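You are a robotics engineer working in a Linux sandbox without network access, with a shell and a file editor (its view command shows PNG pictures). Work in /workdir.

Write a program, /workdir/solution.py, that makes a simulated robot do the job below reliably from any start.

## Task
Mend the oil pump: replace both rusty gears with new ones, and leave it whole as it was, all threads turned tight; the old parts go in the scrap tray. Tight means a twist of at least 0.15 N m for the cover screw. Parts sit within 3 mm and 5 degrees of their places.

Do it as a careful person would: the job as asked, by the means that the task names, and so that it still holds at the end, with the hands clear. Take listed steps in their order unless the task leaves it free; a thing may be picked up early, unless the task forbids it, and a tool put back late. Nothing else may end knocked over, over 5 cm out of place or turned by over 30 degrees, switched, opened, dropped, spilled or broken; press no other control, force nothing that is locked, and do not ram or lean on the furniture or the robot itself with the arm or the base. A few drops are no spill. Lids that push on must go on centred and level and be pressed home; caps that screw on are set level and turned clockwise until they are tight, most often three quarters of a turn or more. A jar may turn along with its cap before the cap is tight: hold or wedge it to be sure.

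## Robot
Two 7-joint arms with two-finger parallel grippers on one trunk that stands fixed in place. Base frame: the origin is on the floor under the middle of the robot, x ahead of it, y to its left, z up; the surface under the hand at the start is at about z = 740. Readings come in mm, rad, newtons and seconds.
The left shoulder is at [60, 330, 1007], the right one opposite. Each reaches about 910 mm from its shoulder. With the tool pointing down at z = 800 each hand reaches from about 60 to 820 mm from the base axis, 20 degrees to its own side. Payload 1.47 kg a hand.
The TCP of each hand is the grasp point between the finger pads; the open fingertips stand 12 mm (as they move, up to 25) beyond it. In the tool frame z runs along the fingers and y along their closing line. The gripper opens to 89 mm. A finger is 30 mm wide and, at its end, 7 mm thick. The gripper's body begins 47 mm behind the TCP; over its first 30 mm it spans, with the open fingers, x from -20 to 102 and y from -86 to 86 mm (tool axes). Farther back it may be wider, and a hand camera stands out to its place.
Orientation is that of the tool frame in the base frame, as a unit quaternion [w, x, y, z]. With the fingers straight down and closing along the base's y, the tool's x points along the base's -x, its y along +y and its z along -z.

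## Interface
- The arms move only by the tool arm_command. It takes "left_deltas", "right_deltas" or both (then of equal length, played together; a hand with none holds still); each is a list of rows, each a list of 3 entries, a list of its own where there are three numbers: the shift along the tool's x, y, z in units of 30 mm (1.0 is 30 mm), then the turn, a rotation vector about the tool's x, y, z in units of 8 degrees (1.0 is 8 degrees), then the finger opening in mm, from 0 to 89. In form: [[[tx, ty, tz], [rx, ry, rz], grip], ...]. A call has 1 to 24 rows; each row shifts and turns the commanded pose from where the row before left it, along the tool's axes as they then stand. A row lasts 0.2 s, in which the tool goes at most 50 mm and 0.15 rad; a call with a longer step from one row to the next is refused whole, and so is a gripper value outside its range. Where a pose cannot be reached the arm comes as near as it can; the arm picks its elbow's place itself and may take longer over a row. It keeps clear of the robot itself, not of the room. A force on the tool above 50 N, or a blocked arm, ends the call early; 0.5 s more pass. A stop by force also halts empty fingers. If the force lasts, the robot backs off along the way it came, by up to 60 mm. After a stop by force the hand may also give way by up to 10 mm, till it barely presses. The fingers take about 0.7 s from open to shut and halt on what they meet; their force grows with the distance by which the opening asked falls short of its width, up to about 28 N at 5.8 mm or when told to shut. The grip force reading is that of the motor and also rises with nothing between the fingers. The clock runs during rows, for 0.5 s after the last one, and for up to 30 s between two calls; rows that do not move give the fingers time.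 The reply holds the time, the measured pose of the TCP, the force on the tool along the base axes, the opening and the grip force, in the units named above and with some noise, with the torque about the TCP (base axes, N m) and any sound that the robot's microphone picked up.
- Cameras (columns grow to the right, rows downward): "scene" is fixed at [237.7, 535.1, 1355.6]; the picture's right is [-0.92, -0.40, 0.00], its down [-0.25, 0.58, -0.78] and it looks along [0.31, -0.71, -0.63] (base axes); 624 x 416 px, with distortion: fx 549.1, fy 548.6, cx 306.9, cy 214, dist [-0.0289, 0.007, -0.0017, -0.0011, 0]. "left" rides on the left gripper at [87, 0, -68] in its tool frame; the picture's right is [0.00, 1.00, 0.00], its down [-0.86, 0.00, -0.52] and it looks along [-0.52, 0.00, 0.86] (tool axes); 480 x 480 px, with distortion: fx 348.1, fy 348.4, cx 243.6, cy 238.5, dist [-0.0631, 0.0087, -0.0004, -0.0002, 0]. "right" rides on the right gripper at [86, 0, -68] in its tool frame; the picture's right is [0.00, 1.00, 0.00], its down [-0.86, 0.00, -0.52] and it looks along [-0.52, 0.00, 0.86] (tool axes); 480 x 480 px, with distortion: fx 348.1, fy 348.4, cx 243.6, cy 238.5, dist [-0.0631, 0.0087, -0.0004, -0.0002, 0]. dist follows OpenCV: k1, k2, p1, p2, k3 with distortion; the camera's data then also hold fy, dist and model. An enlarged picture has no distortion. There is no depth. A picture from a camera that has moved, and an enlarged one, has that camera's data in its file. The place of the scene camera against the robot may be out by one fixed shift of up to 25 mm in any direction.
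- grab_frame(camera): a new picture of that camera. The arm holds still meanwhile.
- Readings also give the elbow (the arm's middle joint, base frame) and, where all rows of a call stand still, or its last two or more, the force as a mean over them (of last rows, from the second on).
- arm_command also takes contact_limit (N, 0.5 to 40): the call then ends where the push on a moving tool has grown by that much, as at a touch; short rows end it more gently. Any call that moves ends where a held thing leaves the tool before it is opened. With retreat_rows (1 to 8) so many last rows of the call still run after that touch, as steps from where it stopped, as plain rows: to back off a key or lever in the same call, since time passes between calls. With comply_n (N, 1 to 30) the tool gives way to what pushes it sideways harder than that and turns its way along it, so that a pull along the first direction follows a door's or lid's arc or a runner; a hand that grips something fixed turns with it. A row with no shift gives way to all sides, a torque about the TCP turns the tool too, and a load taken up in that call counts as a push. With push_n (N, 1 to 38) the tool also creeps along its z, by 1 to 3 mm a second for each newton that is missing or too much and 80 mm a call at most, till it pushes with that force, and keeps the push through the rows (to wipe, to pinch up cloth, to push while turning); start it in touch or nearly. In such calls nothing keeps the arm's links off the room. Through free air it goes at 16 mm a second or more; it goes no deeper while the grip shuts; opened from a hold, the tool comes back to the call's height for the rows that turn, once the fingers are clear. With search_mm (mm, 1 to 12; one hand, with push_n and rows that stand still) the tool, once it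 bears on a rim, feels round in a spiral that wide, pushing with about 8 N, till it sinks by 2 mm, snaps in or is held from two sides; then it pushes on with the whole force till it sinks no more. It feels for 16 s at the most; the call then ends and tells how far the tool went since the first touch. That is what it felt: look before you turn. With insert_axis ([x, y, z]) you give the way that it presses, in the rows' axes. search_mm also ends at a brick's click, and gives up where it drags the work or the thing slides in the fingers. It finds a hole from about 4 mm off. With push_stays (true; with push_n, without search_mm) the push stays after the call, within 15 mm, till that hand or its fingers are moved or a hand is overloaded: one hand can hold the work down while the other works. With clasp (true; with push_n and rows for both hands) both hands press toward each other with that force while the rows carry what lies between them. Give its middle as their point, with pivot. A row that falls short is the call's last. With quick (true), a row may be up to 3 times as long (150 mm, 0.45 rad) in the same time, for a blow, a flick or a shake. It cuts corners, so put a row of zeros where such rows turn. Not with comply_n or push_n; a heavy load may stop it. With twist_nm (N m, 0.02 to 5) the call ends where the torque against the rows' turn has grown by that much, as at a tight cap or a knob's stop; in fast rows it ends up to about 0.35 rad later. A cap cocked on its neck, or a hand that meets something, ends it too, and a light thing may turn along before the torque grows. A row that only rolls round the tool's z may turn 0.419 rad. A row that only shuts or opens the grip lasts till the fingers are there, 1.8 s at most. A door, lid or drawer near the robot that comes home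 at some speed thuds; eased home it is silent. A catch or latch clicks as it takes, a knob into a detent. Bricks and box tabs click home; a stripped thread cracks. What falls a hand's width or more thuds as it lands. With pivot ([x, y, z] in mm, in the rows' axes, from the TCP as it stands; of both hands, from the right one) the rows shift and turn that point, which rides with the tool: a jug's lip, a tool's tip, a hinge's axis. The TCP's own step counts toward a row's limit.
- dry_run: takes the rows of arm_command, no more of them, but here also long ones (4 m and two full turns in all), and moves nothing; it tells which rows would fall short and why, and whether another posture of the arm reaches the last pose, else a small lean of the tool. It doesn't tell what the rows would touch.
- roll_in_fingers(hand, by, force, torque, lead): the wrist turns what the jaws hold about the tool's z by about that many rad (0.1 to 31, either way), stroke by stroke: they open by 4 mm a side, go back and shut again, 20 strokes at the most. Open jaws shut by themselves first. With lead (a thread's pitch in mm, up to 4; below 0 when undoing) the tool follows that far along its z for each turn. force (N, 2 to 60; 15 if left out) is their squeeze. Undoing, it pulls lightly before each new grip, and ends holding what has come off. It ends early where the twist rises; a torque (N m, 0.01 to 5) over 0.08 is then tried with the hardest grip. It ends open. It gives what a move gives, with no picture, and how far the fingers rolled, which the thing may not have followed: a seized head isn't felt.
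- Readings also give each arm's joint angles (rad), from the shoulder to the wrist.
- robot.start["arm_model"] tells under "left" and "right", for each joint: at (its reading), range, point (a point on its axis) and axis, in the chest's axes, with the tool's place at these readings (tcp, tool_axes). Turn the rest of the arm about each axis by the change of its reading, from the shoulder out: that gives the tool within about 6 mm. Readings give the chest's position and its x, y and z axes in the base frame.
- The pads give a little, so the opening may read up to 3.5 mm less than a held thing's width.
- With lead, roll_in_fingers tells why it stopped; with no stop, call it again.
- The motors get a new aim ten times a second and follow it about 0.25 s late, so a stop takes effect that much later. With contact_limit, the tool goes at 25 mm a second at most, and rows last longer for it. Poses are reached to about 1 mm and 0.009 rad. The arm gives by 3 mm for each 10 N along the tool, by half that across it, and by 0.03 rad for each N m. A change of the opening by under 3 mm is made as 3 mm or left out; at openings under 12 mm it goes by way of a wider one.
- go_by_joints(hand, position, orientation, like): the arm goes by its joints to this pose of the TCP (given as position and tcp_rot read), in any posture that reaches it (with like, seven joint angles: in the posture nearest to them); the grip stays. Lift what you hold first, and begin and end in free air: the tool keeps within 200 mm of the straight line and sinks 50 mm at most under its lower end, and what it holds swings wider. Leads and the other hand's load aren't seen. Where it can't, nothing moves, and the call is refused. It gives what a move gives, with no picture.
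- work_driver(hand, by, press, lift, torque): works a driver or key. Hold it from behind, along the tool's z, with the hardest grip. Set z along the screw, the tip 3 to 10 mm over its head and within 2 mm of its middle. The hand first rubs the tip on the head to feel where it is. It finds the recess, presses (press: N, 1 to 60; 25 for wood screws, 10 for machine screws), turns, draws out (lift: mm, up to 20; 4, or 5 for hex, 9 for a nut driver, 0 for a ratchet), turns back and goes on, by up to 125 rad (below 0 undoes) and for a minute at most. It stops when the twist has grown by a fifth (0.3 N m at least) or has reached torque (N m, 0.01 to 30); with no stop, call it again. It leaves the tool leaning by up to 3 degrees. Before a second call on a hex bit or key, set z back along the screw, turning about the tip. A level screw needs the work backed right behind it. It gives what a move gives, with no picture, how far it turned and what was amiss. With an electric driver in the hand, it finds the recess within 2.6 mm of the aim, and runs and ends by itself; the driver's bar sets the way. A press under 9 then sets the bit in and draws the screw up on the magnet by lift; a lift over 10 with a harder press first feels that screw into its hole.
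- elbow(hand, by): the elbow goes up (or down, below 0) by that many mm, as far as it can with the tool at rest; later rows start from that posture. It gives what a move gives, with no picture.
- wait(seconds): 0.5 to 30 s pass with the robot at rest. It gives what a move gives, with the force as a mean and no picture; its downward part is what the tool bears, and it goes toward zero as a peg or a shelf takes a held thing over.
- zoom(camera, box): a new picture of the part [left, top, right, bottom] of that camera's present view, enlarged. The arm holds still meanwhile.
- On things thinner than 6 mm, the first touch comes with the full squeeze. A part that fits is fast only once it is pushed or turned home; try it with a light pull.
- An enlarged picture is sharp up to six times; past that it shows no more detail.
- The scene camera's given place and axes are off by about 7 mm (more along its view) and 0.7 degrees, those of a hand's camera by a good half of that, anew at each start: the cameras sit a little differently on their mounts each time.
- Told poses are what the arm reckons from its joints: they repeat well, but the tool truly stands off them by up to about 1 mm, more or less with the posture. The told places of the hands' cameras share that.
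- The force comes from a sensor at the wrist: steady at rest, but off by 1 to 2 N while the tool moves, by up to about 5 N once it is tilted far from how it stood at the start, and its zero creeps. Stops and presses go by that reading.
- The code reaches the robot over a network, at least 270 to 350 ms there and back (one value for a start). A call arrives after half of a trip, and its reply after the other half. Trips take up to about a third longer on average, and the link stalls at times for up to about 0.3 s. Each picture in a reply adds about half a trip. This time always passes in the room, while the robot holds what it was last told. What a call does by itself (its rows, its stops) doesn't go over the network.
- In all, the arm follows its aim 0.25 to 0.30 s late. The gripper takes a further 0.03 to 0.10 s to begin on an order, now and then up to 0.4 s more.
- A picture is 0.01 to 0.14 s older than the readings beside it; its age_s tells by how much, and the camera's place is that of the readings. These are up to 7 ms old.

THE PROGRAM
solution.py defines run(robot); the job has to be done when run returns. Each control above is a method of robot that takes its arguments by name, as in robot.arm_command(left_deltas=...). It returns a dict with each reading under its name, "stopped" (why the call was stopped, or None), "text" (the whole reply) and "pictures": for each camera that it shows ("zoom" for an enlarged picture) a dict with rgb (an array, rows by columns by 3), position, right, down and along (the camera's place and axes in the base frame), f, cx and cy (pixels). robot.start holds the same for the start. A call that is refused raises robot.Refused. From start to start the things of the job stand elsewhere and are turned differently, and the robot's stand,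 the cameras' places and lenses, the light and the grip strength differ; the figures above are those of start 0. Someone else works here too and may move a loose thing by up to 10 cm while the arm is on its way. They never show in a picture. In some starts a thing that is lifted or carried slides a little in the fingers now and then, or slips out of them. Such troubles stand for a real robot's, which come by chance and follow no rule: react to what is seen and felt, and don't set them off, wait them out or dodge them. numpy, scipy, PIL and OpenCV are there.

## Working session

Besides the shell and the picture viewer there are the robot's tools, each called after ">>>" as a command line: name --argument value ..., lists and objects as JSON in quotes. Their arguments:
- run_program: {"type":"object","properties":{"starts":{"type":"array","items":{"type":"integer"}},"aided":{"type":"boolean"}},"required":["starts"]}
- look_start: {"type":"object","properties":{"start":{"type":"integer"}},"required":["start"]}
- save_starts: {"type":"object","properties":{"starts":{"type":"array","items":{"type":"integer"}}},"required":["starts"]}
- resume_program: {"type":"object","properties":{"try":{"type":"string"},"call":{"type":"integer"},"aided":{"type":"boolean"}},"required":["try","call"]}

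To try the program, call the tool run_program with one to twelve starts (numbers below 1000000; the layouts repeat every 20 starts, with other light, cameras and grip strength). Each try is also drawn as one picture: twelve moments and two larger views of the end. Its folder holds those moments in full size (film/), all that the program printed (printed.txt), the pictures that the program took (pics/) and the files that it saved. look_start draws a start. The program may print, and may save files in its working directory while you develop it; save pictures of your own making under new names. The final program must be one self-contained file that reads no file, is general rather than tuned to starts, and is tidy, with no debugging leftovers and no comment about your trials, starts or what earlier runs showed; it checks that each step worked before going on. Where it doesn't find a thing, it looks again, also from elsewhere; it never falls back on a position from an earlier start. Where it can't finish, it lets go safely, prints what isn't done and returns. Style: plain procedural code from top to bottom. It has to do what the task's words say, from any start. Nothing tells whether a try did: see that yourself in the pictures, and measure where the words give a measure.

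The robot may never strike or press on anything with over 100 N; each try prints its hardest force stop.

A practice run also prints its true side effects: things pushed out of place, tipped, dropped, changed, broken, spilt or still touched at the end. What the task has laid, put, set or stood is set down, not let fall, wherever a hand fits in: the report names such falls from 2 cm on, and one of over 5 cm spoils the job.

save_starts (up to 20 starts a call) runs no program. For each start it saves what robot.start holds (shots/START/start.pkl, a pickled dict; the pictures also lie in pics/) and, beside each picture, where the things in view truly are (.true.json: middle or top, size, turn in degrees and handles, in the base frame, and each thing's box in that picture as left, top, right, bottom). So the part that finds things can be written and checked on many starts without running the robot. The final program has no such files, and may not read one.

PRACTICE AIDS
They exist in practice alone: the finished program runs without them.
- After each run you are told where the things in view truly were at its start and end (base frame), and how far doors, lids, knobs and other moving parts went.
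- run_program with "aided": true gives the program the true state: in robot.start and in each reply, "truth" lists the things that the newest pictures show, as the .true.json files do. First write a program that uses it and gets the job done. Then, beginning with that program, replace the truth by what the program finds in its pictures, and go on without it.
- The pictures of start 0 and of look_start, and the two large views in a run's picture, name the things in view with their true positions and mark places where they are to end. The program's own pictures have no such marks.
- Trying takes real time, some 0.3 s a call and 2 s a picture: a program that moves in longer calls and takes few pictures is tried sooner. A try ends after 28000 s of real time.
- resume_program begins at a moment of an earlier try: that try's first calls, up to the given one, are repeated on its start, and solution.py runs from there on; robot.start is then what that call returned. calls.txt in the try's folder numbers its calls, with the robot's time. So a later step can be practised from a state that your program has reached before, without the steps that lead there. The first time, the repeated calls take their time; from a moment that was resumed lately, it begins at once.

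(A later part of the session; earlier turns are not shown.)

```bash
cd /workdir; cat dev/build.py; cat dev/wrap.py; cat dev/x6.py; cat dev/lg.sh dev/mv.sh; ls runs
```

```text
"""build.py final | dev [resume=path/ck.pkl] [stop=N] [halt=0] [patch=code]"""
import sys, glob, base64, zlib
src = ''.join(open(f).read() for f in sorted(glob.glob('/workdir/src/*.py')))
if sys.argv[1] == 'dev':
    o = dict(a.split('=', 1) for a in sys.argv[2:])
    cfg = 'HALT_ON_FAIL = %s\n' % o.get('halt', '1')
    if 'resume' in o: cfg += 'RESUME = %r\n' % base64.b64encode(zlib.compress(open(o['resume'], 'rb').read())).decode()
    if 'stop' in o: cfg += 'STOP_AFTER = %s\n' % o['stop']
    src += open('/workdir/dev/wrap.py').read().replace('#CONFIG', cfg).replace('#PATCH', o.get('patch', ''))
    if 'exp' in o: src += open(o['exp']).read() + '\ndef _run(robot):\n    begin(robot)\n    state.update(tries=0, failed=[])\n    experiment()\n'
open('/workdir/solution.py', 'w').write(src)
compile(src, 'solution.py', 'exec'); print(len(src.split('\n')), 'lines')


# ================================================================ DEV WRAPPER (not part of the final program)
import pickle as _pk, time as _tm, os as _os, traceback as _tb, base64 as _b64, zlib as _zl
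np.set_printoptions(suppress=True, linewidth=220, precision=1)
_D = dict(n=0, pics=0, step=0, t0=_tm.time(), truth=None)
RESUME = None
STOP_AFTER = None
#CONFIG


def _log(*a):
    print('%6.1f #%d' % (state['reply']['time_s'], _D['n']), *a, flush=True)


def _ps(p):
    return '%s yaw %.1f tilt %.1f' % (np.round(p[0], 1).tolist(), yaw_of(p), tilt_of(p))


def _tr(names):
    return [(t['name'], t['centre'], t['yaw'], t['tilt']) for t in _D['truth'] or [] if 'centre' in t and any(n in t['name'] for n in names)]


_call = call
def call(control, **a):
    r = _call(control, **a)
    _D['n'] += 1
    if r.get('truth'): _D['truth'] = r['truth']
    if control in ('arm_command', 'wait'):
        h = state['hand']; rows = a.get(h + '_deltas', [])
        lim = {k: v for k, v in a.items() if not k.endswith('deltas')}
        extra = [l for l in r['text'].split('\n') if not l.startswith(('left_', 'right_', 'chest', 'time_s', 'stopped')) and 'joints allow' not in l]
        with open('moves.txt', 'a') as f:
            f.write('%6.1f #%d %s %s rows %d %s p %s roll %.1f lean %.1f F %s T %s w %.1f gf %.0f j56 %s bend %.0f | %s | %s\n' % (
                r['time_s'], _D['n'], h, control[:4], len(rows), lim or '', r[h + '_position'], arm_state(h, tool())[1], 180 - tilt_of(tool()),
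                r[h + '_ft_force'], r[h + '_wrist_torque'], r[h + '_width'], r[h + '_gripper_force'], np.degrees(r[h + '_joint angles'][4:6]).round().tolist(), wrist_bend(h, tool()), (r['stopped'] or '')[:110], ' '.join(extra)[:200]))
        if any('sound' in l or 'heard' in l for l in extra): _log('   SOUND', ' '.join(extra)[:200])
        if r['stopped'] and 'as much as was asked' not in r['stopped']: _log('   STOP', r['stopped'][:200])
    return r


def _overlay(p, items):
    im = (p['image'] * 160 * (0.6 + 0.4 * p['open'][..., None])).clip(0, 255).astype(np.uint8)
    im = cv2.resize(im, None, fx=1.5, fy=1.5, interpolation=cv2.INTER_CUBIC)
    for body, pose in items:
        i = seen_edges(body, pose, p['camera'][0])
        a, b = [(to_pixels(p, placed(pose, body['points'][i] + s * body['steps'][i])) + 0.5) * 1.5 - 0.5 for s in (-0.2, 0.2)]
        for q, r in zip(a, b): cv2.line(im, tuple(int(x) for x in q * 16), tuple(int(x) for x in r * 16), (0, 255, 0), 1, cv2.LINE_AA, 4)
    return im[..., ::-1]


def _dump(tag, body, pose, pictures, share):
    for p in pictures[-2:]:
        cv2.imwrite('f%03d_%s_%02d.jpg' % (p.get('id', 0), tag.replace(' ', ''), share * 100), _overlay(p, [(body, pose)]))


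_look = look
def look(points=None):
    p = _look(points)
    _D['pics'] += 1; p['id'] = _D['pics']
    _pk.dump(dict(p, image=(p['image'] * 160).round().astype(np.uint8), open=p['open'].astype(np.uint8), truth=_D['truth'], things=dict(things), fitted=dict(fitted),
                  held=state['held'], hold=state.get('hold')), open('p%03d.pkl' % p['id'], 'wb'))
    return p


def _name(body):
    return next((k for k, v in globals().items() if v is body), '?')


_fit = fit
def fit(body, arrange, spreads, reaches, numbers=None):
    n, s = _fit(body, arrange, spreads, reaches, numbers)
    _D.setdefault('fits', []).append((s, body, *arrange(n), n))
    return n, s


def _spy(name, truths=()):
    f = globals()[name]
    def g(*a, **k):
        outer = _D.get('fits', []); _D['fits'] = []; t = _tm.time()
        try:
            return f(*a, **k)
        finally:
            fits = _D['fits']; _D['fits'] = outer
            if fits:
                s, body, pose, pics, n = max(fits, key=lambda x: x[0]) if name != 'camera_error' else fits[-1]
                _log('  ', name, a[0] if isinstance(a[0], str) else '', _name(body), 'pic', [p.get('id') for p in pics], 'share %.2f' % s, _ps(pose), 'n', np.round(n, 2).tolist() if name in ('measure_hold', 'camera_error') else '',
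                     [(round(tilt_of(x[2])), round(float(x[0]), 2)) for x in fits] if name == 'match_gear' else '', '%.1fs' % (_tm.time() - t))
                if _D['truth']:
                    near = sorted(_tr(['']), key=lambda t: length(np.array(t[1]) - pose[0]))[:2]
                    _log('        truth', near)
                _dump(_name(body), body, pose, pics, s)
    globals()[name] = g


for _n in ('measure_pump', 'measure_hold', 'measure_loose', 'match_gear', 'match_key', 'discover', 'camera_error', 'seated_gear', 'seek', 'sight_screw', 'put_in'):
    _spy(_n)


def _trace(name, show):
    if name not in globals(): return
    f = globals()[name]
    def g(*a, **k):
        r = f(*a, **k)
        _log('  ', name, show(r, *a))
        return r
    globals()[name] = g


_trace('take', lambda r, name, c: '%s by %s opening %d w %.1f lean %.0f hold %s' % (name, c[0], c[2], state['width'], 180 - tilt_of(c[1]), np.round(state['hold'][0], 1)))
_trace('rest_on', lambda r, goal: 'at %s dz %.1f lean %.0f' % (np.round(goal[0]), tool()[0][2] - goal[0][2], 180 - tilt_of(goal)))
_trace('next_bite', lambda r, *a: '%s %s F %s T %.2f' % (r, np.round(tool()[0], 1), reading('ft_force'), twist_felt()))
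_trace('sight_screw', lambda r, *a: 'rise %.1f roll %.0f hold %s' % (r[0], arm_state(state['hand'], r[1])[1], np.round(state['hold'][0], 1)))
_unwind = unwind
def unwind():
    t, r, w, n = twist_felt(), arm_state(state['hand'], tool())[1], reading('width'), _D['n']; _unwind()
    if n != _D['n']: _log('   unwind from %.2f roll %.1f w %.1f to %.2f roll %.1f calls %d' % (t, r, w, twist_felt(), arm_state(state['hand'], tool())[1], _D['n'] - n))
_press_home = press_home
def press_home(goal, *a):
    n = _D['n']
    try: _press_home(goal, *a)
    finally: _log('   press_home', state['held'], 'calls', _D['n'] - n, 'off', np.round(tool()[0] - goal[0], 1), 'tip', np.round(compose(tool(), state['hold'])[0] - compose(goal, state['hold'])[0], 1), 'lean %.1f' % (180 - tilt_of(goal)), 'F', reading('ft_force'))


def _save(tag):
    keep = {k: v for k, v in state.items() if k not in ('robot', 'first looks', 'reply') and (k != 'overview' or _D['step'] < 6)}
    _pk.dump((keep, dict(things), dict(fitted), {k: _D[k] for k in ('n', 'pics', 'step')}), open('ck_%s.pkl' % tag, 'wb'))


class _Halt(BaseException): pass


_attempt = attempt
def attempt(step, *a):
    if RESUME and _D['step'] < _D['from']:
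        _D['step'] += 1
        return True
    if STOP_AFTER is not None and _D['step'] > STOP_AFTER: raise _Halt()
    _save('%02d' % _D['step'])
    _log('== step', _D['step'], step.__name__, a, 'real %.0f' % (_tm.time() - _D['t0']))
    ok = _attempt(step, *a)
    if not ok and HALT_ON_FAIL: raise _Halt()
    _D['step'] += 1
    return ok


_begin = begin
def begin(robot):
    if not RESUME: return _begin(robot)
    keep, th, ft, d = _pk.loads(_zl.decompress(_b64.b64decode(RESUME)))
    state.update(keep, robot=robot, reply=robot.start); things.update(th); fitted.update(ft)
    _D.update(n=d['n'], pics=d['pics'] + 100); _D['from'] = d['step']
    call('wait', seconds=0.5)
    #PATCH


_run = run
def run(robot):
    try:
        _run(robot)
    except _Halt:
        print('HALT')
    except Exception:
        print(_tb.format_exc())
    _save('end')
    _log('END real %.0f' % (_tm.time() - _D['t0']))

def experiment():
    def show(tag):
        print(state['hand'][0], tag, state['reply']['time_s'], np.round(tool()[0], 1), 'roll %.0f' % arm_state(state['hand'], tool())[1], np.round(np.degrees(reading('joint angles'))).astype(int).tolist(), np.round(reading('elbow')), state['reply']['stopped'] or '')
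    mode = int(abs(reading('position', 'left')[0]) * 10) % 1 if False else MODES[round(reading('position', 'left')[0])]
    def switch():
        j = reading('joint angles'); pose = tool()
        if abs(j[2]) < np.radians(30): return
        if mode == 'elbow':
            call('elbow', hand=state['hand'], by=250); show('  ELBOW'); return
        like = np.r_[j[0] + j[2] * np.cos(j[1]), j[1] * np.cos(j[2]), 0, j[3], 0, j[5], j[6]]
        like[0] = -OUTWARD[state['hand']] * np.radians(heading(pose[0] - SHOULDERS[state['hand']]))
        try:
            call('go_by_joints', hand=state['hand'], position=pose[0].tolist(), orientation=np.roll(Rotation.from_matrix(pose[1]).as_quat(), 1).tolist(), like=like.tolist()); show('  JOINTS')
        except state['robot'].Refused as e: print('refused', e)
    print(mode)
    state['hand'] = 'right'
    for hand in HANDS:
        use(hand)
        o = OUTWARD[hand]; show('start'); switch()
        for x, y, z, roll in ((600, 80, 905, 50), (600, 80, 905, 290), (450, 210, 1090, 25), (280, 400, 1080, 50), (400, 130, 870, 35), (400, 130, 870, 160), (620, 260, 870, 160), (400, 300, 870, 100), (550, 0, 900, 280), (484, -136, 870, 237), (400, 130, 870, 100), (484, -136, 870, 237), (280, 400, 1080, 50), (600, -20, 920, 60)):
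            goal = rolled_pose(hand, np.array([x, y * o, z], float), roll * o)
            try: travel(goal, 60); show('')
            except Mishap as e: show('SHORT')
            switch()
MODES = {336: 'elbow', 337: 'elbow', 338: 'elbow', 344: 'joints', 345: 'joints', 346: 'joints'}
#!/bin/bash
# lg.sh run [from-step [to-step]] : compact log
f=/workdir/runs/$1/printed.txt
sed -n "/== step ${2:-0} /,/== step ${3:-99} /p" $f | grep -v "truth\|measure_pump\|  HEAD pic" | sed -E 's/ +/ /g; s/pic \[[0-9, ]*\] //; s/stopped in row//; s/the commanded pose.*//; s/ [0-9.]+s$//; s/ n $//' | cut -c1-${W:-170}
#!/bin/bash
awk -v a=$2 -v b=$3 '{n=substr($2,2)+0} n>=a && n<=b' /workdir/runs/$1/moves.txt | sed -E 's/ +/ /g; s/ (left|right) arm_//; s/stopped in row/STOP/; s/\((left|right) hand\)//; s/; the commanded.*//; s/the torque grew by the amount asked/twist/; s/the force on the tool changed by as much as was asked/touch/; s/contact_limit/cl/; s/, /,/g' | cut -c1-${W:-200}
002_start0
003_start0
004_start0
005_start0
006_start0
007_start0
008_start0
009_start0
010_start11
010_start13
010_start15
010_start18
010_start2
010_start4
010_start5
010_start6
011_start0
011_start1
011_start2
012_start0
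013_start0
014_start20
014_start21
014_start22
014_start23
015_start24
015_start25
015_start26
015_start27
015_start28
015_start29
015_start30
015_start31
015_start32
015_start33
015_start35
015_start38
016_start22
017_start1
017_start12
017_start16
017_start18
018_start12
019_start12
020_start1
020_start10
020_start4
020_start7
021_start7
022_start7
023_start7
024_start7
025_start1
025_start10
025_start4
025_start7
026_start4
027_start1
027_start4
```

```bash
cd /workdir && W=200 dev/lg.sh 025_start1 9 11 | head -90
```

```text
 229.0 #111 == step 9 undo_screw (-1,) real 416
 234.4 #115 measure_hold KEY share 0.73 [601.5, 125.3, 854.2] yaw -140.9 tilt 0.2 n [-0.33, -0.18, 0.25, 0.06, -0.53, -0.05]
 234.4 #115 sight_screw rise -0.0 roll 82 hold [-0.8 -0.2 69.2]
 241.2 #117 press_home key calls 2 off [ 0. -0.6 0.1] tip [-0.3 -0.3 0.1] lean 0.0 F [-0.5 0.4 3.9]
 246.8 #119 next_bite True [600.4 124.8 890.6] F [-0.3 0.4 4.1] T -0.01
 254.3 #121 next_bite True [600.6 124.8 891.3] F [-0.2 -0.6 4.1] T 0.00
 261.9 #123 next_bite True [600.6 124.8 892.2] F [-0.5 -0.5 5.2] T 0.01
 269.4 #125 next_bite True [600.7 124.4 893. ] F [-1. -0.5 5.1] T 0.01
 277.0 #127 next_bite True [600.7 124.6 893.8] F [-1.4 0. 4.5] T 0.02
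 284.8 #129 next_bite True [600.6 124.5 894.8] F [-1. -0.4 5. ] T 0.01
 292.4 #131 next_bite True [600.5 124.6 895.6] F [-0.6 -0.9 5.3] T 0.00
 299.9 #133 next_bite True [600.5 124.9 896.4] F [-0.2 -1.1 3.7] T 0.00
 307.5 #135 next_bite True [600.5 124.6 897.4] F [-0.4 -0.8 3.8] T 0.01
 322.2 #142 measure_hold KEY share 0.74 [601.3, 125.7, 855.3] yaw -140.8 tilt 0.4 n [-0.16, 0.34, 0.14, -0.28, 0.01, -0.07]
 322.2 #142 sight_screw rise 7.6 roll 87 hold [-0.9 0.2 69.3]
 322.2 #142 == step 10 undo_screw (1,) real 629
 327.6 #146 measure_hold KEY share 0.71 [600.6, 36.3, 855.7] yaw -148.4 tilt 0.5 n [-0.09, -0.01, 0.01, 0.02, -0.04, 0.03]
 327.6 #146 sight_screw rise -0.3 roll 90 hold [-1. 0.2 69.3]
 338.7 #150 press_home key calls 4 off [ 0.1 -0.1 0.7] tip [ 0.2 -0.2 0.7] lean 0.0 F [-0.8 0.5 2.9]
 345.6 #152 next_bite True [600.6 35.3 890.8] F [-0.7 0.9 3.6] T 0.00
 353.1 #154 next_bite False [602.1 34.9 896.4] F [-1.8 1.1 8.5] T 0.00
 358.3 #159 measure_hold KEY share 0.74 [600.9, 35.9, 855.8] yaw -148.9 tilt 0.6 n [0.09, -0.11, 0.0, 0.07, 0.1, 0.01]
 358.3 #159 sight_screw rise 1.2 roll 80 hold [-0.9 0. 69.3]
 365.0 #161 press_home key calls 2 off [0.3 0. 0.4] tip [ 0.2 -0.4 0.4] lean 0.0 F [-2.1 1.3 7.1]
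 372.6 #163 next_bite True [600.6 35. 892.2] F [-0.7 1.3 4.8] T 0.00
 380.1 #165 next_bite False [602.2 34.7 898.1] F [-1.1 0.8 9.3] T 0.00
 385.0 #170 measure_hold KEY share 0.73 [600.2, 36.1, 855.2] yaw -148.8 tilt 0.5 n [0.01, 0.05, -0.1, -0.05, 0.01, -0.04]
 385.0 #170 sight_screw rise 2.9 roll 70 hold [-0.9 0.1 69.2]
 391.2 #172 press_home key calls 2 off [ 0.3 -0.3 0.8] tip [ 0.3 -0.2 0.8] lean 0.0 F [-0.9 0.6 3.1]
 398.8 #174 next_bite True [600.1 35.4 894.2] F [-1.1 0.7 4.3] T 0.01
 406.4 #176 next_bite True [600.4 35.5 895. ] F [-0.6 1. 4. ] T 0.01
 414.0 #178 next_bite True [600.4 35.4 895.6] F [-0.7 0.9 3.9] T 0.02
 421.6 #180 next_bite True [600.5 35.5 896.6] F [-0.7 1. 4.2] T 0.01
 429.2 #182 next_bite True [600.3 35.5 897.2] F [-1. 0.6 3.3] T 0.01
 443.7 #189 measure_hold KEY share 0.75 [600.6, 36.3, 854.9] yaw -148.6 tilt 0.4 n [0.12, 0.01, 0.05, -0.01, 0.11, 0.03]
 443.7 #189 sight_screw rise 6.8 roll 71 hold [-0.8 0.1 69.3]
 449.6 #191 press_home key calls 2 off [-0. -0.3 1. ] tip [ 0.1 -0.2 1. ] lean 0.0 F [-1.1 0.7 4.5]
 454.3 #193 next_bite True [600. 35.3 897.7] F [-2.1 0.9 4.9] T -0.17
 455.4 #194 STOP  2 (left hand): the torque grew by the amount asked; 
 456.5 #195 unwind from -0.52 roll 71.7 w 16.1 to 0.00 roll 60.5 calls 1
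 461.0 #200 measure_hold KEY share 0.74 [600.2, 35.3, 856.5] yaw -148.5 tilt 0.5 n [0.58, -0.08, -0.62, 0.08, -0.23, 0.21]
 461.0 #200 sight_screw rise 7.3 roll 64 hold [-0.2 0. 68.6]
 466.6 #202 press_home key calls 2 off [ 0.1 -0.1 0.3] tip [ 0.3 -0.1 0.3] lean 0.0 F [-1.9 1.2 5. ]
 467.9 #203 STOP  3 (left hand): the torque grew by the amount asked; 
 469.0 #204 unwind from -0.67 roll 73.7 w 17.3 to 0.01 roll 58.9 calls 1
 473.5 #209 measure_hold KEY share 0.73 [600.6, 36.4, 855.7] yaw -149.1 tilt 0.3 n [-0.07, -0.03, -0.2, 0.03, 0.12, -0.01]
 473.5 #209 sight_screw rise 7.3 roll 63 hold [-0.3 -0. 68.4]
 479.3 #211 press_home key calls 2 off [ 0.3 -0.3 0.4] tip [ 0.2 -0. 0.4] lean 0.0 F [-1.9 1.4 5.2]
 480.5 #212 STOP  3 (left hand): the torque grew by the amount asked; 
 481.6 #213 unwind from -0.56 roll 73.1 w 16.8 to 0.00 roll 61.2 calls 1
 486.1 #218 measure_hold KEY share 0.75 [599.8, 35.5, 855.1] yaw -148.5 tilt 0.2 n [1.06, 0.01, -0.52, -0.02, 0.15, 0.0]
 486.1 #218 sight_screw rise 7.3 roll 65 hold [ 0.8 0. 67.9]
 491.9 #220 press_home key calls 2 off [-0.1 0.3 0.5] tip [0. 0.3 0.5] lean 0.0 F [-1.9 1.2 4.2]
 493.1 #221 STOP  2 (left hand): the torque grew by the amount asked; 
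 494.2 #222 unwind from -0.65 roll 72.9 w 16.8 to 0.01 roll 58.6 calls 1
 498.7 #227 measure_hold KEY share 0.72 [600.6, 36.7, 855.5] yaw -148.8 tilt 0.3 n [-0.75, -0.01, -0.34, 0.01, -0.07, 0.01]
 498.7 #227 sight_screw rise 7.3 roll 63 hold [ 0. -0. 67.6]
 504.5 #229 press_home key calls 2 off [0.1 0.1 0.4] tip [0.1 0.1 0.4] lean 0.0 F [-1. -0.3 3.8]
 505.7 #230 STOP  3 (left hand): the torque grew by the amount asked; 
 506.8 #231 unwind from -0.83 roll 73.9 w 17.3 to 0.01 roll 55.4 calls 1
Setback: the screw does not come out.
 511.3 #236 measure_hold KEY share 0.73 [600.2, 36.1, 855.8] yaw -148.9 tilt 0.4 n [0.33, -0.07, -0.27, 0.06, -0.22, 0.03]
 511.3 #236 sight_screw rise 7.3 roll 60 hold [ 0.3 -0.1 67.3]
 516.9 #238 press_home key calls 2 off [ 0.4 -0.6 0.1] tip [ 0.3 -0.3 0.1] lean 0.0 F [-1. 0.9 2.9]
 518.2 #239 STOP  3 (left hand): the torque grew by the amount asked; 
 519.6 #240 unwind from -0.64 roll 74.0 w 17.3 to 0.00 roll 60.5 calls 1
 524.1 #245 measure_hold KEY share 0.72 [601.0, 36.8, 855.9] yaw -148.8 tilt 0.3 n [-0.04, 0.05, -0.34, -0.05, -0.1, -0.02]
 524.1 #245 sight_screw rise 7.3 roll 64 hold [ 0.3 -0. 67. ]
 530.0 #247 press_home key calls 2 off [ 0. -0.1 0.2] tip [-0.2 -0.3 0.2] lean 0.0 F [-1.1 0.4 4.5]
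 531.2 #248 STOP  3 (left hand): the torque grew by the amount asked; 
 533.1 #249 unwind from -0.54 roll 73.3 w 16.8 to 0.00 roll 61.5 calls 1
 537.6 #254 measure_hold KEY share 0.73 [600.8, 36.1, 855.8] yaw -148.8 tilt 0.4 n [0.24, -0.2, -0.69, 0.16, 0.05, 0.01]
 537.6 #254 sight_screw rise 7.3 roll 64 hold [ 0.5 -0.2 66.3]
 543.3 #256 press_home key calls 2 off [-0. -0.5 0.2] tip [ 0.1 -0.2 0.2] lean 0.0 F [-1.9 1.2 5.2]
 544.5 #257 STOP  3 (left hand): the torque grew by the amount asked; 
 546.0 #258 unwind from -0.67 roll 73.9 w 17.3 to 0.01 roll 59.2 calls 1
 550.6 #263 measure_hold KEY share 0.75 [600.7, 35.7, 856.2] yaw -148.9 tilt 0.3 n [0.22, 0.06, -0.54, -0.05, 0.2, -0.05]
 550.6 #263 sight_screw rise 7.3 roll 64 hold [ 0.7 -0.1 65.8]
 556.3 #265 press_home key calls 2 off [ 0.4 -0.6 0.1] tip [-0. -0.4 0.1] lean 0.0 F [0.1 2.4 4.7]
 557.5 #266 STOP  3 (left hand): the torque grew by the amount asked; 
 558.6 #267 unwind from -0.65 roll 73.5 w 16.8 to 0.02 roll 59.4 calls 1
 563.1 #272 measure_hold KEY share 0.72 [601.8, 38.2, 855.5] yaw -149.0 tilt 0.5 n [-2.08, 0.3, -0.26, -0.26, -0.11, -0.01]
 563.1 #272 sight_screw rise 7.2 roll 60 hold [-1.3 0.2 65.5]
 572.7 #276 press_home key calls 4 off [-0.2 -0.6 0.1] tip [ 0. -0.1 0.1] lean 0.0 F [-1.2 0.9 4.3]
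 574.0 #277 STOP  3 (left hand): the torque grew by the amount asked; 
 575.2 #278 unwind from -0.75 roll 74.0 w 17.3 to 0.01 roll 58.3 calls 1
 579.8 #283 measure_hold KEY share 0.73 [600.9, 36.0, 855.8] yaw -149.1 tilt 0.2 n [-0.35, -0.0, -0.63, -0.0, 0.18, 0.05]
 579.8 #283 sight_screw rise 7.3 roll 63 hold [-1.7 0.2 64.9]
 585.6 #285 press_home key calls 2 off [ 0. -0.2 0.2] tip [ 0. -0.2 0.2] lean 0.0 F [-1.6 0.9 3.8]
 586.9 #286 STOP  3 (left hand): the torque grew by the amount asked; 
```

```bash
cd /workdir && W=200 dev/lg.sh 025_start10 22 25; echo; grep -n "#27[3-9] \|#2[89][0-9] \|#3[0-9][0-9] " runs/025_start10/moves.txt | wc -l
```

```text
 599.8 #273 == step 22 tighten_screw (-1,) real 1211
 605.5 #277 measure_hold KEY share 0.83 [601.2, -75.5, 854.6] yaw -34.5 tilt 0.6 n [-0.16, 0.25, 0.67, 0.07, -0.31, -0.53]
 605.5 #277 sight_screw rise 7.8 roll 278 hold [-0.1 0.3 70.1]
 611.6 #279 press_home key calls 2 off [-0.3 0.1 -0.4] tip [ 0.1 -0.4 -0.4] lean 0.0 F [ 0.1 -2.1 4.3]
 619.1 #281 next_bite True [599.4 -75.4 896.6] F [ 2. -1. 1.3] T 0.01
 626.6 #283 next_bite True [599.7 -75.6 895.7] F [ 2.1 -1. 2.6] T 0.01
 634.1 #285 next_bite True [599.7 -75.7 895. ] F [ 2.5 -0.4 2. ] T 0.00
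 641.7 #287 next_bite True [599.2 -75.9 894. ] F [ 2.1 -0.5 1.5] T 0.00
 649.4 #289 next_bite True [599.6 -75.7 893. ] F [ 2.4 -0.1 1.4] T -0.01
 656.9 #291 next_bite True [599.6 -75.6 892.4] F [ 2.6 -0.4 2.4] T 0.00
 664.5 #293 next_bite True [599.3 -75.7 891.6] F [ 2.3 -0.2 2.5] T -0.01
 672.0 #295 next_bite True [599.6 -75.6 891. ] F [ 1. -0.6 2.1] T 0.00
 679.5 #297 next_bite True [599.5 -75.6 890. ] F [ 0.8 -0.9 2.8] T -0.01
 680.9 #298 STOP  3 (right hand): the torque grew by the amount asked; 
 682.0 #299 unwind from -0.16 roll 247.8 w 15.5 to -0.01 roll 243.2 calls 1
 687.7 #304 measure_hold KEY share 0.83 [600.2, -75.6, 854.9] yaw -34.7 tilt 0.8 n [-0.26, -0.11, 0.26, 0.1, -0.61, -0.02]
 687.7 #304 sight_screw rise 0.4 roll 303 hold [-0.4 0.1 70.3]
 693.9 #306 press_home key calls 2 off [ 0.1 -0.3 -0.9] tip [ 0.2 -0.3 -0.9] lean 0.0 F [ 1.2 -1.1 3.2]
 695.2 #307 STOP  3 (right hand): the torque grew by the amount asked; 
 696.2 #308 unwind from -0.43 roll 288.8 w 15.5 to 0.00 roll 279.0 calls 1
 701.2 #313 measure_hold KEY share 0.83 [599.7, -75.6, 854.9] yaw -34.6 tilt 0.7 n [-0.12, -0.28, -0.12, 0.22, 0.18, 0.11]
 701.2 #313 sight_screw rise 0.3 roll 282 hold [-0.5 -0.1 70.2]
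 707.9 #315 press_home key calls 2 off [-0. -0.9 -1. ] tip [ 0.2 -0.5 -1. ] lean 0.0 F [-0.2 -0.3 4.3]
 709.2 #316 STOP  2 (right hand): the torque grew by the amount asked; 
 714.2 #321 measure_hold KEY share 0.82 [600.7, -76.3, 855.4] yaw -34.3 tilt 0.5 n [-0.85, -0.07, -0.37, 0.07, 0.1, -0.17]
 714.2 #321 sight_screw rise 0.4 roll 273 hold [-1.4 -0.2 69.8]
 721.0 #323 press_home key calls 2 off [ 0.5 -0.2 -0.7] tip [ 0.4 -0.3 -0.7] lean 0.0 F [-0.8 -0.4 3.5]
 722.1 #324 STOP  2 (right hand): the torque grew by the amount asked; 
 727.4 #329 measure_hold KEY share 0.83 [601.1, -75.9, 855.0] yaw -34.4 tilt 0.6 n [-1.22, 0.24, -0.65, -0.17, 0.03, -0.09]
 727.4 #329 sight_screw rise 0.3 roll 325 hold [-2.6 0. 69.2]
 734.6 #331 press_home key calls 2 off [ 0.3 -0.1 -0.7] tip [ 0.3 -0.3 -0.7] lean 0.0 F [-0.1 0. 0.9]
 735.8 #332 STOP  2 (right hand): the torque grew by the amount asked; 
 742.8 #336 measure_hold KEY share 0.71 [446.2, -380.3, 794.2] yaw -112.7 tilt 0.7 n [-0.99, 0.54, -0.06, -0.45, 0.07, -0.03]
 742.8 #336 measure_loose key block KEY_BLOCK share 0.83 [443.1, -378.7, 738.4] yaw -113.1 tilt 0.0 n
 749.9 #338 press_home key calls 2 off [ 0.5 0.8 -1. ] tip [ 0.4 0.9 -1. ] lean 0.6 F [-0.3 0. 0.8]
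 754.5 #342 measure_loose key KEY share 0.78 [443.6, -377.9, 744.4] yaw -113.6 tilt 0.0 n
 763.8 #347 take key by right opening 40 w 15.5 lean 0 hold [-0.3 -0. 69.8]
 769.6 #351 measure_hold KEY share 0.84 [599.5, -76.6, 853.2] yaw -34.3 tilt 1.0 n [-0.2, -0.69, 0.95, 0.68, -0.32, -0.42]
 769.6 #351 sight_screw rise 0.4 roll 320 hold [-0.5 -0.7 70.8]
 776.3 #353 press_home key calls 2 off [-0.1 -0.7 -0.6] tip [ 0.3 -0.5 -0.6] lean 0.0 F [0.6 3. 1.1]
 777.6 #354 STOP  2 (right hand): the torque grew by the amount asked; 
 778.6 #355 unwind from 0.46 roll 309.8 w 15.8 to 0.00 roll 320.2 calls 1
 783.6 #360 measure_hold KEY share 0.83 [600.7, -74.9, 855.0] yaw -34.0 tilt 0.3 n [0.2, 0.67, -0.28, -0.54, 0.49, -0.2]
 783.6 #360 sight_screw rise 0.4 roll 319 hold [-0.3 -0. 70.5]
 783.6 #360 == step 23 tighten_screw (1,) real 1659
 788.6 #364 measure_hold KEY share 0.86 [600.4, -164.6, 854.4] yaw -42.4 tilt 0.1 n [0.03, 0.05, 0.06, -0.02, 0.05, 0.04]
 788.6 #364 sight_screw rise 8.3 roll 285 hold [-0.3 0. 70.5]
 794.2 #366 press_home key calls 2 off [ 0.6 -1. -2.3] tip [ 0.8 -1.2 -2.3] lean 0.0 F [ 2.1 -0.9 0.7]
 801.6 #368 next_bite False [ 599.4 -162.9 901.7] F [-1.3 0. 8.2] T 0.01
 806.4 #373 measure_hold KEY share 0.88 [598.8, -164.5, 856.2] yaw -42.1 tilt 0.2 n [0.36, -0.31, 0.05, 0.25, 0.22, 0.1]
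 806.4 #373 sight_screw rise 7.4 roll 285 hold [ 0. -0.3 70.6]
 819.2 #379 press_home key calls 6 off [ 0.5 -0.6 -2.4] tip [ 1. -0.7 -2.4] lean 0.0 F [-1.4 -0.4 3.2]
 826.8 #381 next_bite True [ 600.2 -164.7 895.9] F [-1. 0.2 2.7] T -0.02
 834.3 #383 next_bite True [ 600.3 -164.9 895.1] F [-0.7 0.1 2.8] T -0.02
 841.7 #385 next_bite True [ 599.7 -164.8 894.4] F [-0.7 -0.4 2.4] T -0.02
 849.3 #387 next_bite True [ 600.3 -165. 893.3] F [-0.6 0.2 3. ] T -0.02
 856.9 #389 next_bite True [ 600.3 -165. 892.7] F [-0.7 -0.3 3. ] T -0.01
 864.4 #391 next_bite True [ 600.1 -164.7 891.8] F [-1. 0.4 1.9] T -0.02
 872.0 #393 next_bite True [ 600. -164.8 890.9] F [-0.9 0.5 2.1] T -0.03
 879.5 #395 next_bite True [ 600.4 -164.8 890.3] F [-0.5 0.2 2.3] T -0.02
 880.9 #396 STOP  3 (right hand): the torque grew by the amount asked; 
 881.9 #397 unwind from -0.42 roll 255.8 w 15.5 to -0.02 roll 246.1 calls 1
 887.6 #402 measure_hold KEY share 0.87 [599.9, -164.4, 855.7] yaw -42.9 tilt 0.5 n [0.24, 0.27, -0.17, -0.22, -0.29, 0.14]
 887.6 #402 sight_screw rise 1.0 roll 311 hold [ 0.3 -0. 70.4]
 894.1 #404 press_home key calls 2 off [ 0.8 -0.8 -1.4] tip [ 1. -0.9 -1.4] lean 0.0 F [ 1.4 -0.5 0.5]
 895.3 #405 STOP  3 (right hand): the torque grew by the amount asked; 
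 896.4 #406 unwind from -0.44 roll 296.5 w 15.8 to 0.00 roll 285.4 calls 1
 901.0 #411 measure_hold KEY share 0.87 [600.4, -165.6, 856.2] yaw -43.1 tilt 0.7 n [-1.13, -0.18, 0.07, 0.15, -0.24, -0.01]
 901.0 #411 sight_screw rise 1.0 roll 292 hold [-0.8 -0.2 70.5]
 913.9 #417 press_home key calls 6 off [ 0.6 -0.4 1.5] tip [ 0.2 -0.4 1.5] lean 0.0 F [-0.3 0.6 0.3]
 921.4 #419 next_bite True [ 600.1 -164. 894.4] F [-1.1 -0.7 1.7] T 0.00
 929.0 #421 next_bite True [ 600.4 -163.1 894.8] F [-0.6 0.9 2.1] T 0.00
 936.6 #423 next_bite True [ 600.2 -163.1 894.9] F [-1. -0.1 3.9] T 0.01
 938.9 #424 STOP  8 (right hand): the torque grew by the amount asked; 
 946.9 #429 measure_hold KEY share 0.86 [597.4, -162.0, 855.7] yaw -42.4 tilt 0.7 n [2.72, 0.74, -0.11, -0.61, 0.7, -0.19]
 946.9 #429 sight_screw rise 0.9 roll 279 hold [ 1.9 0.5 70.4]
 953.5 #431 press_home key calls 2 off [ 0.7 -0.2 -2.3] tip [ 0.8 -0.6 -2.3] lean 0.0 F [-0.1 -1.8 2.6]
 954.7 #432 STOP  2 (right hand): the torque grew by the amount asked; 
 959.9 #437 measure_hold KEY share 0.87 [600.3, -165.1, 855.1] yaw -42.6 tilt 0.1 n [-1.25, -0.35, -0.08, 0.29, -0.56, -0.07]
 959.9 #437 sight_screw rise 1.1 roll 330 hold [ 0.6 0.2 70.3]
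 970.4 #441 press_home key calls 4 off [ 0.5 -0.7 -2.8] tip [ 1. -0.8 -2.8] lean 0.0 F [2.4 0. 1.1]
 971.6 #442 STOP  3 (right hand): the torque grew by the amount asked; 
 976.3 #447 measure_hold KEY share 0.86 [600.4, -165.0, 855.4] yaw -42.0 tilt 0.5 n [-1.56, -0.08, -0.23, 0.07, -0.09, -0.05]
 976.3 #447 sight_screw rise 0.9 roll 322 hold [-0.9 0.1 70.1]
 982.9 #449 press_home key calls 2 off [ 0.3 -0.3 -2.4] tip [ 0.7 -0.8 -2.4] lean 0.0 F [ 0.6 -2.3 1.4]
 984.1 #450 STOP  2 (right hand): the torque grew by the amount asked; 
Setback: the right hand did not get to its goal (it fell short).
 990.4 #456 measure_hold KEY share 0.89 [600.7, -165.5, 850.5] yaw -42.6 tilt 0.5 n [-2.33, -0.09, 5.35, 0.08, -0.06, 0.34]
 990.4 #456 sight_screw rise 1.0 roll 317 hold [-3.3 0. 75.4]
 996.6 #458 press_home key calls 2 off [ 0.3 -0.5 -2. ] tip [ 0.2 -0.8 -2. ] lean 0.0 F [ 0.6 -0.1 -0.1]
 997.8 #459 STOP  2 (right hand): the torque grew by the amount asked; 
 998.9 #460 unwind from 0.50 roll 306.3 w 15.8 to 0.00 roll 317.4 calls 1
1005.7 #464 measure_hold KEY share 0.69 [443.1, -379.4, 795.0] yaw -112.9 tilt 0.6 n [-0.89, 0.11, -0.04, -0.08, 0.49, -0.3]
1005.7 #464 measure_loose key block KEY_BLOCK share 0.83 [442.7, -377.9, 738.4] yaw -113.2 tilt 0.0 n
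1012.5 #466 press_home key calls 2 off [ 0.5 -0.5 -0.9] tip [ 0.5 -0.5 -0.9] lean 0.1 F [-0.8 0.5 0.8]
1017.2 #470 measure_loose key KEY share 0.78 [443.3, -378.4, 744.1] yaw -113.5 tilt 0.0 n
1024.3 #473 take key by right opening 40 w 15.5 lean 0 hold [-0.6 -0. 69.4]
1029.8 #477 measure_hold KEY share 0.87 [600.2, -164.2, 853.3] yaw -42.7 tilt 0.6 n [-0.0, -0.09, 1.1, 0.08, -0.19, -0.54]
1029.8 #477 sight_screw rise 0.9 roll 316 hold [-0.6 -0.1 70.5]
1029.8 #477 == step 24 stow_key () real 2241
1036.3 #480 measure_hold KEY share 0.71 [443.1, -377.8, 794.5] yaw -113.2 tilt 0.6 n [0.07, -0.02, -0.1, -0.01, -0.0, -0.13]
1036.3 #480 measure_loose key block KEY_BLOCK share 0.82 [442.7, -378.6, 738.3] yaw -113.2 tilt 0.0 n
1042.9 #482 press_home key calls 2 off [ 0.7 0.7 -0.8] tip [ 0.3 0.5 -0.8] lean 0.3 F [-1.3 0.7 3.1]
1044.4 #483 == step 25 clear_hands () real 2270

107
```

```bash
cd /workdir && W=180 dev/lg.sh 025_start7 22 25 | grep -v "next_bite True\|measure_hold" | head -60; grep -n "force stop\|50 N\|overload" runs/025_start7/printed.txt | head
```

```text
 685.5 #320 == step 22 tighten_screw (-1,) real 1389
 697.1 #325 sight_screw rise 8.1 roll 271 hold [-0.4 0.3 68.9]
 703.6 #327 press_home key calls 2 off [ 0.3 -0.2 -0.3] tip [ 0.3 -0.1 -0.3] lean 0.0 F [-0.2 0.4 3.5]
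 774.2 #346 STOP  3 (right hand): the torque grew by the amount asked; 
 775.4 #347 unwind from -0.08 roll 239.4 w 15.6 to -0.01 roll 236.5 calls 1
 781.8 #352 sight_screw rise 0.6 roll 295 hold [-0.2 0.4 69.3]
 788.3 #354 press_home key calls 2 off [ 0.4 0.2 -0.2] tip [ 0.4 0.2 -0.2] lean 0.0 F [-1.1 -0.4 5.9]
 789.6 #355 STOP  3 (right hand): the torque grew by the amount asked; 
 794.6 #360 sight_screw rise 0.6 roll 279 hold [-0.8 0.3 69. ]
 801.6 #362 press_home key calls 2 off [ 0.5 0.1 -0.5] tip [ 0.6 0.2 -0.5] lean 0.0 F [-0.2 0.3 3.7]
 802.9 #363 STOP  3 (right hand): the torque grew by the amount asked; 
 808.5 #368 sight_screw rise 0.5 roll 327 hold [-0.6 0.3 68.7]
 815.7 #370 press_home key calls 2 off [ 0.1 -0.4 -0.1] tip [ 0.4 -0. -0. ] lean 0.0 F [0.8 3. 3.6]
 817.0 #371 STOP  3 (right hand): the torque grew by the amount asked; 
 819.7 #373 STOP  3 (right hand): the force on the tool passed its limit at 50 N (the readings are from after the stop); 
Setback: the right hand did not get to its goal ( 3 (right hand): the force on the tool passed its limit at 50 N (the readings are from after the stop); 
 821.1 #374 STOP  3 (right hand): the force on the tool passed its limit at 50 N (the readings are from after the stop); 
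Setback: the right hand did not get to its goal ( 3 (right hand): the force on the tool passed its limit at 50 N (the readings are from after the stop); 
 824.8 #378 sight_screw rise 0.5 roll 322 hold [-6.4 1.4 82.8]
 880.2 #407 press_home key calls 29 off [ 0.8 -1.1 39.4] tip [ 0.7 -1.3 39.4] lean 0.0 F [0.6 0.5 0.6]
Setback: the key does not go in.
 890.7 #411 measure_loose key block KEY_BLOCK share 0.83 [436.2, -228.2, 739.6] yaw -86.0 tilt 0.0 n
 901.2 #415 press_home key calls 4 off [0. 0.8 0.6] tip [-0. 0.8 0.6] lean 2.7 F [0.5 0.9 0.8]
 905.9 #419 measure_loose key KEY share 0.91 [436.4, -226.9, 745.5] yaw -85.9 tilt 0.0 n
 915.9 #424 take key by right opening 40 w 15.6 lean 0 hold [-0.5 -0. 69.1]
 927.2 #429 sight_screw rise 0.7 roll 322 hold [-0.6 -0.3 68.9]
 934.1 #431 press_home key calls 2 off [-0.2 0.2 -0.4] tip [ 0.1 0. -0.4] lean 0.0 F [-0.4 -0.1 4.4]
 935.4 #432 STOP  3 (right hand): the torque grew by the amount asked; 
 940.3 #437 sight_screw rise 0.6 roll 316 hold [-1.4 0.2 68.3]
 947.2 #439 press_home key calls 2 off [ 0.4 0.5 -0.3] tip [ 0.7 0.2 -0.3] lean 0.0 F [-1. 0. 5.3]
 948.5 #440 STOP  3 (right hand): the torque grew by the amount asked; 
Setback: the right hand did not get to its goal (it fell short).
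 955.1 #446 sight_screw rise 0.6 roll 311 hold [-5.9 1.1 82.9]
 993.1 #466 press_home key calls 20 off [-1.1 0.9 1.5] tip [-0.6 0.8 1.5] lean 0.0 F [3.9 1.4 0.8]
 994.3 #467 STOP  3 (right hand): the torque grew by the amount asked; 
 995.5 #468 unwind from 0.48 roll 300.6 w 16.7 to 0.00 roll 311.6 calls 1
1007.4 #473 measure_loose key block KEY_BLOCK share 0.82 [435.8, -225.1, 739.4] yaw -86.1 tilt 0.0 n
1014.4 #475 press_home key calls 2 off [-1.7 -0.9 0.5] tip [-1.3 -1. 0.5] lean 0.6 F [0.6 0.6 0.8]
1019.3 #479 measure_loose key KEY share 0.93 [434.3, -225.8, 745.7] yaw -85.9 tilt 0.0 n
1029.3 #484 take key by right opening 40 w 15.6 lean 0 hold [ 0.5 0. 69.6]
1040.9 #489 sight_screw rise 0.7 roll 312 hold [ 0.4 0.1 69.5]
1040.9 #489 == step 23 tighten_screw (1,) real 2282
1046.2 #493 sight_screw rise 8.5 roll 320 hold [ 0.5 0.2 69.4]
1052.4 #495 press_home key calls 2 off [ 0.5 -0.4 -0.6] tip [ 0.7 -0.1 -0.6] lean 0.0 F [-0.1 0.5 3.3]
1125.0 #514 STOP  3 (right hand): the torque grew by the amount asked; 
1126.9 #515 unwind from -0.44 roll 291.4 w 15.6 to -0.01 roll 281.1 calls 1
1132.1 #520 sight_screw rise 0.9 roll 286 hold [ 0.9 0.4 69.5]
1138.8 #522 press_home key calls 2 off [ 0.2 0. -0.7] tip [ 0.3 -0. -0.7] lean 0.0 F [0.2 0.7 2.4]
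1140.0 #523 STOP  3 (right hand): the torque grew by the amount asked; 
1142.5 #525 unwind from -0.65 roll 272.5 w 16.1 to -0.01 roll 267.1 calls 2
1147.8 #530 sight_screw rise 1.0 roll 326 hold [ 0.7 0.3 69.5]
1155.0 #532 press_home key calls 2 off [ 0.3 -0. -0.9] tip [ 0.3 0.1 -0.9] lean 0.0 F [-0.3 0.2 3.5]
1156.3 #533 STOP  3 (right hand): the torque grew by the amount asked; 
1161.3 #538 sight_screw rise 1.0 roll 315 hold [ 0.2 0. 68.7]
1168.0 #540 press_home key calls 2 off [ 0.6 -0.1 -0.8] tip [ 0.3 -0.1 -0.8] lean 0.0 F [-1.5 0.2 5.2]
1169.2 #541 STOP  3 (right hand): the torque grew by the amount asked; 
1174.0 #546 sight_screw rise 1.0 roll 310 hold [-0.1 1.1 68. ]
1180.7 #548 press_home key calls 2 off [ 0.3 0.2 -0.9] tip [ 0.1 -0. -0.9] lean 0.0 F [0.1 0.6 2.5]
1181.9 #549 STOP  3 (right hand): the torque grew by the amount asked; 
1186.6 #554 sight_screw rise 1.0 roll 305 hold [-1.4 1.9 67.4]
276: 819.7 #373    STOP stopped in row 3 (right hand): the force on the tool passed its limit at 50 N (the readings are from after the stop); the commanded pose is now the measured one
277:Setback: the right hand did not get to its goal (stopped in row 3 (right hand): the force on the tool passed its limit at 50 N (the readings are from after the stop); the commanded pose is now the measured one).
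278: 821.1 #374    STOP stopped in row 3 (right hand): the force on the tool passed its limit at 50 N (the readings are from after the stop); the commanded pose is now the measured one
279:Setback: the right hand did not get to its goal (stopped in row 3 (right hand): the force on the tool passed its limit at 50 N (the readings are from after the stop); the commanded pose is now the measured one).
```

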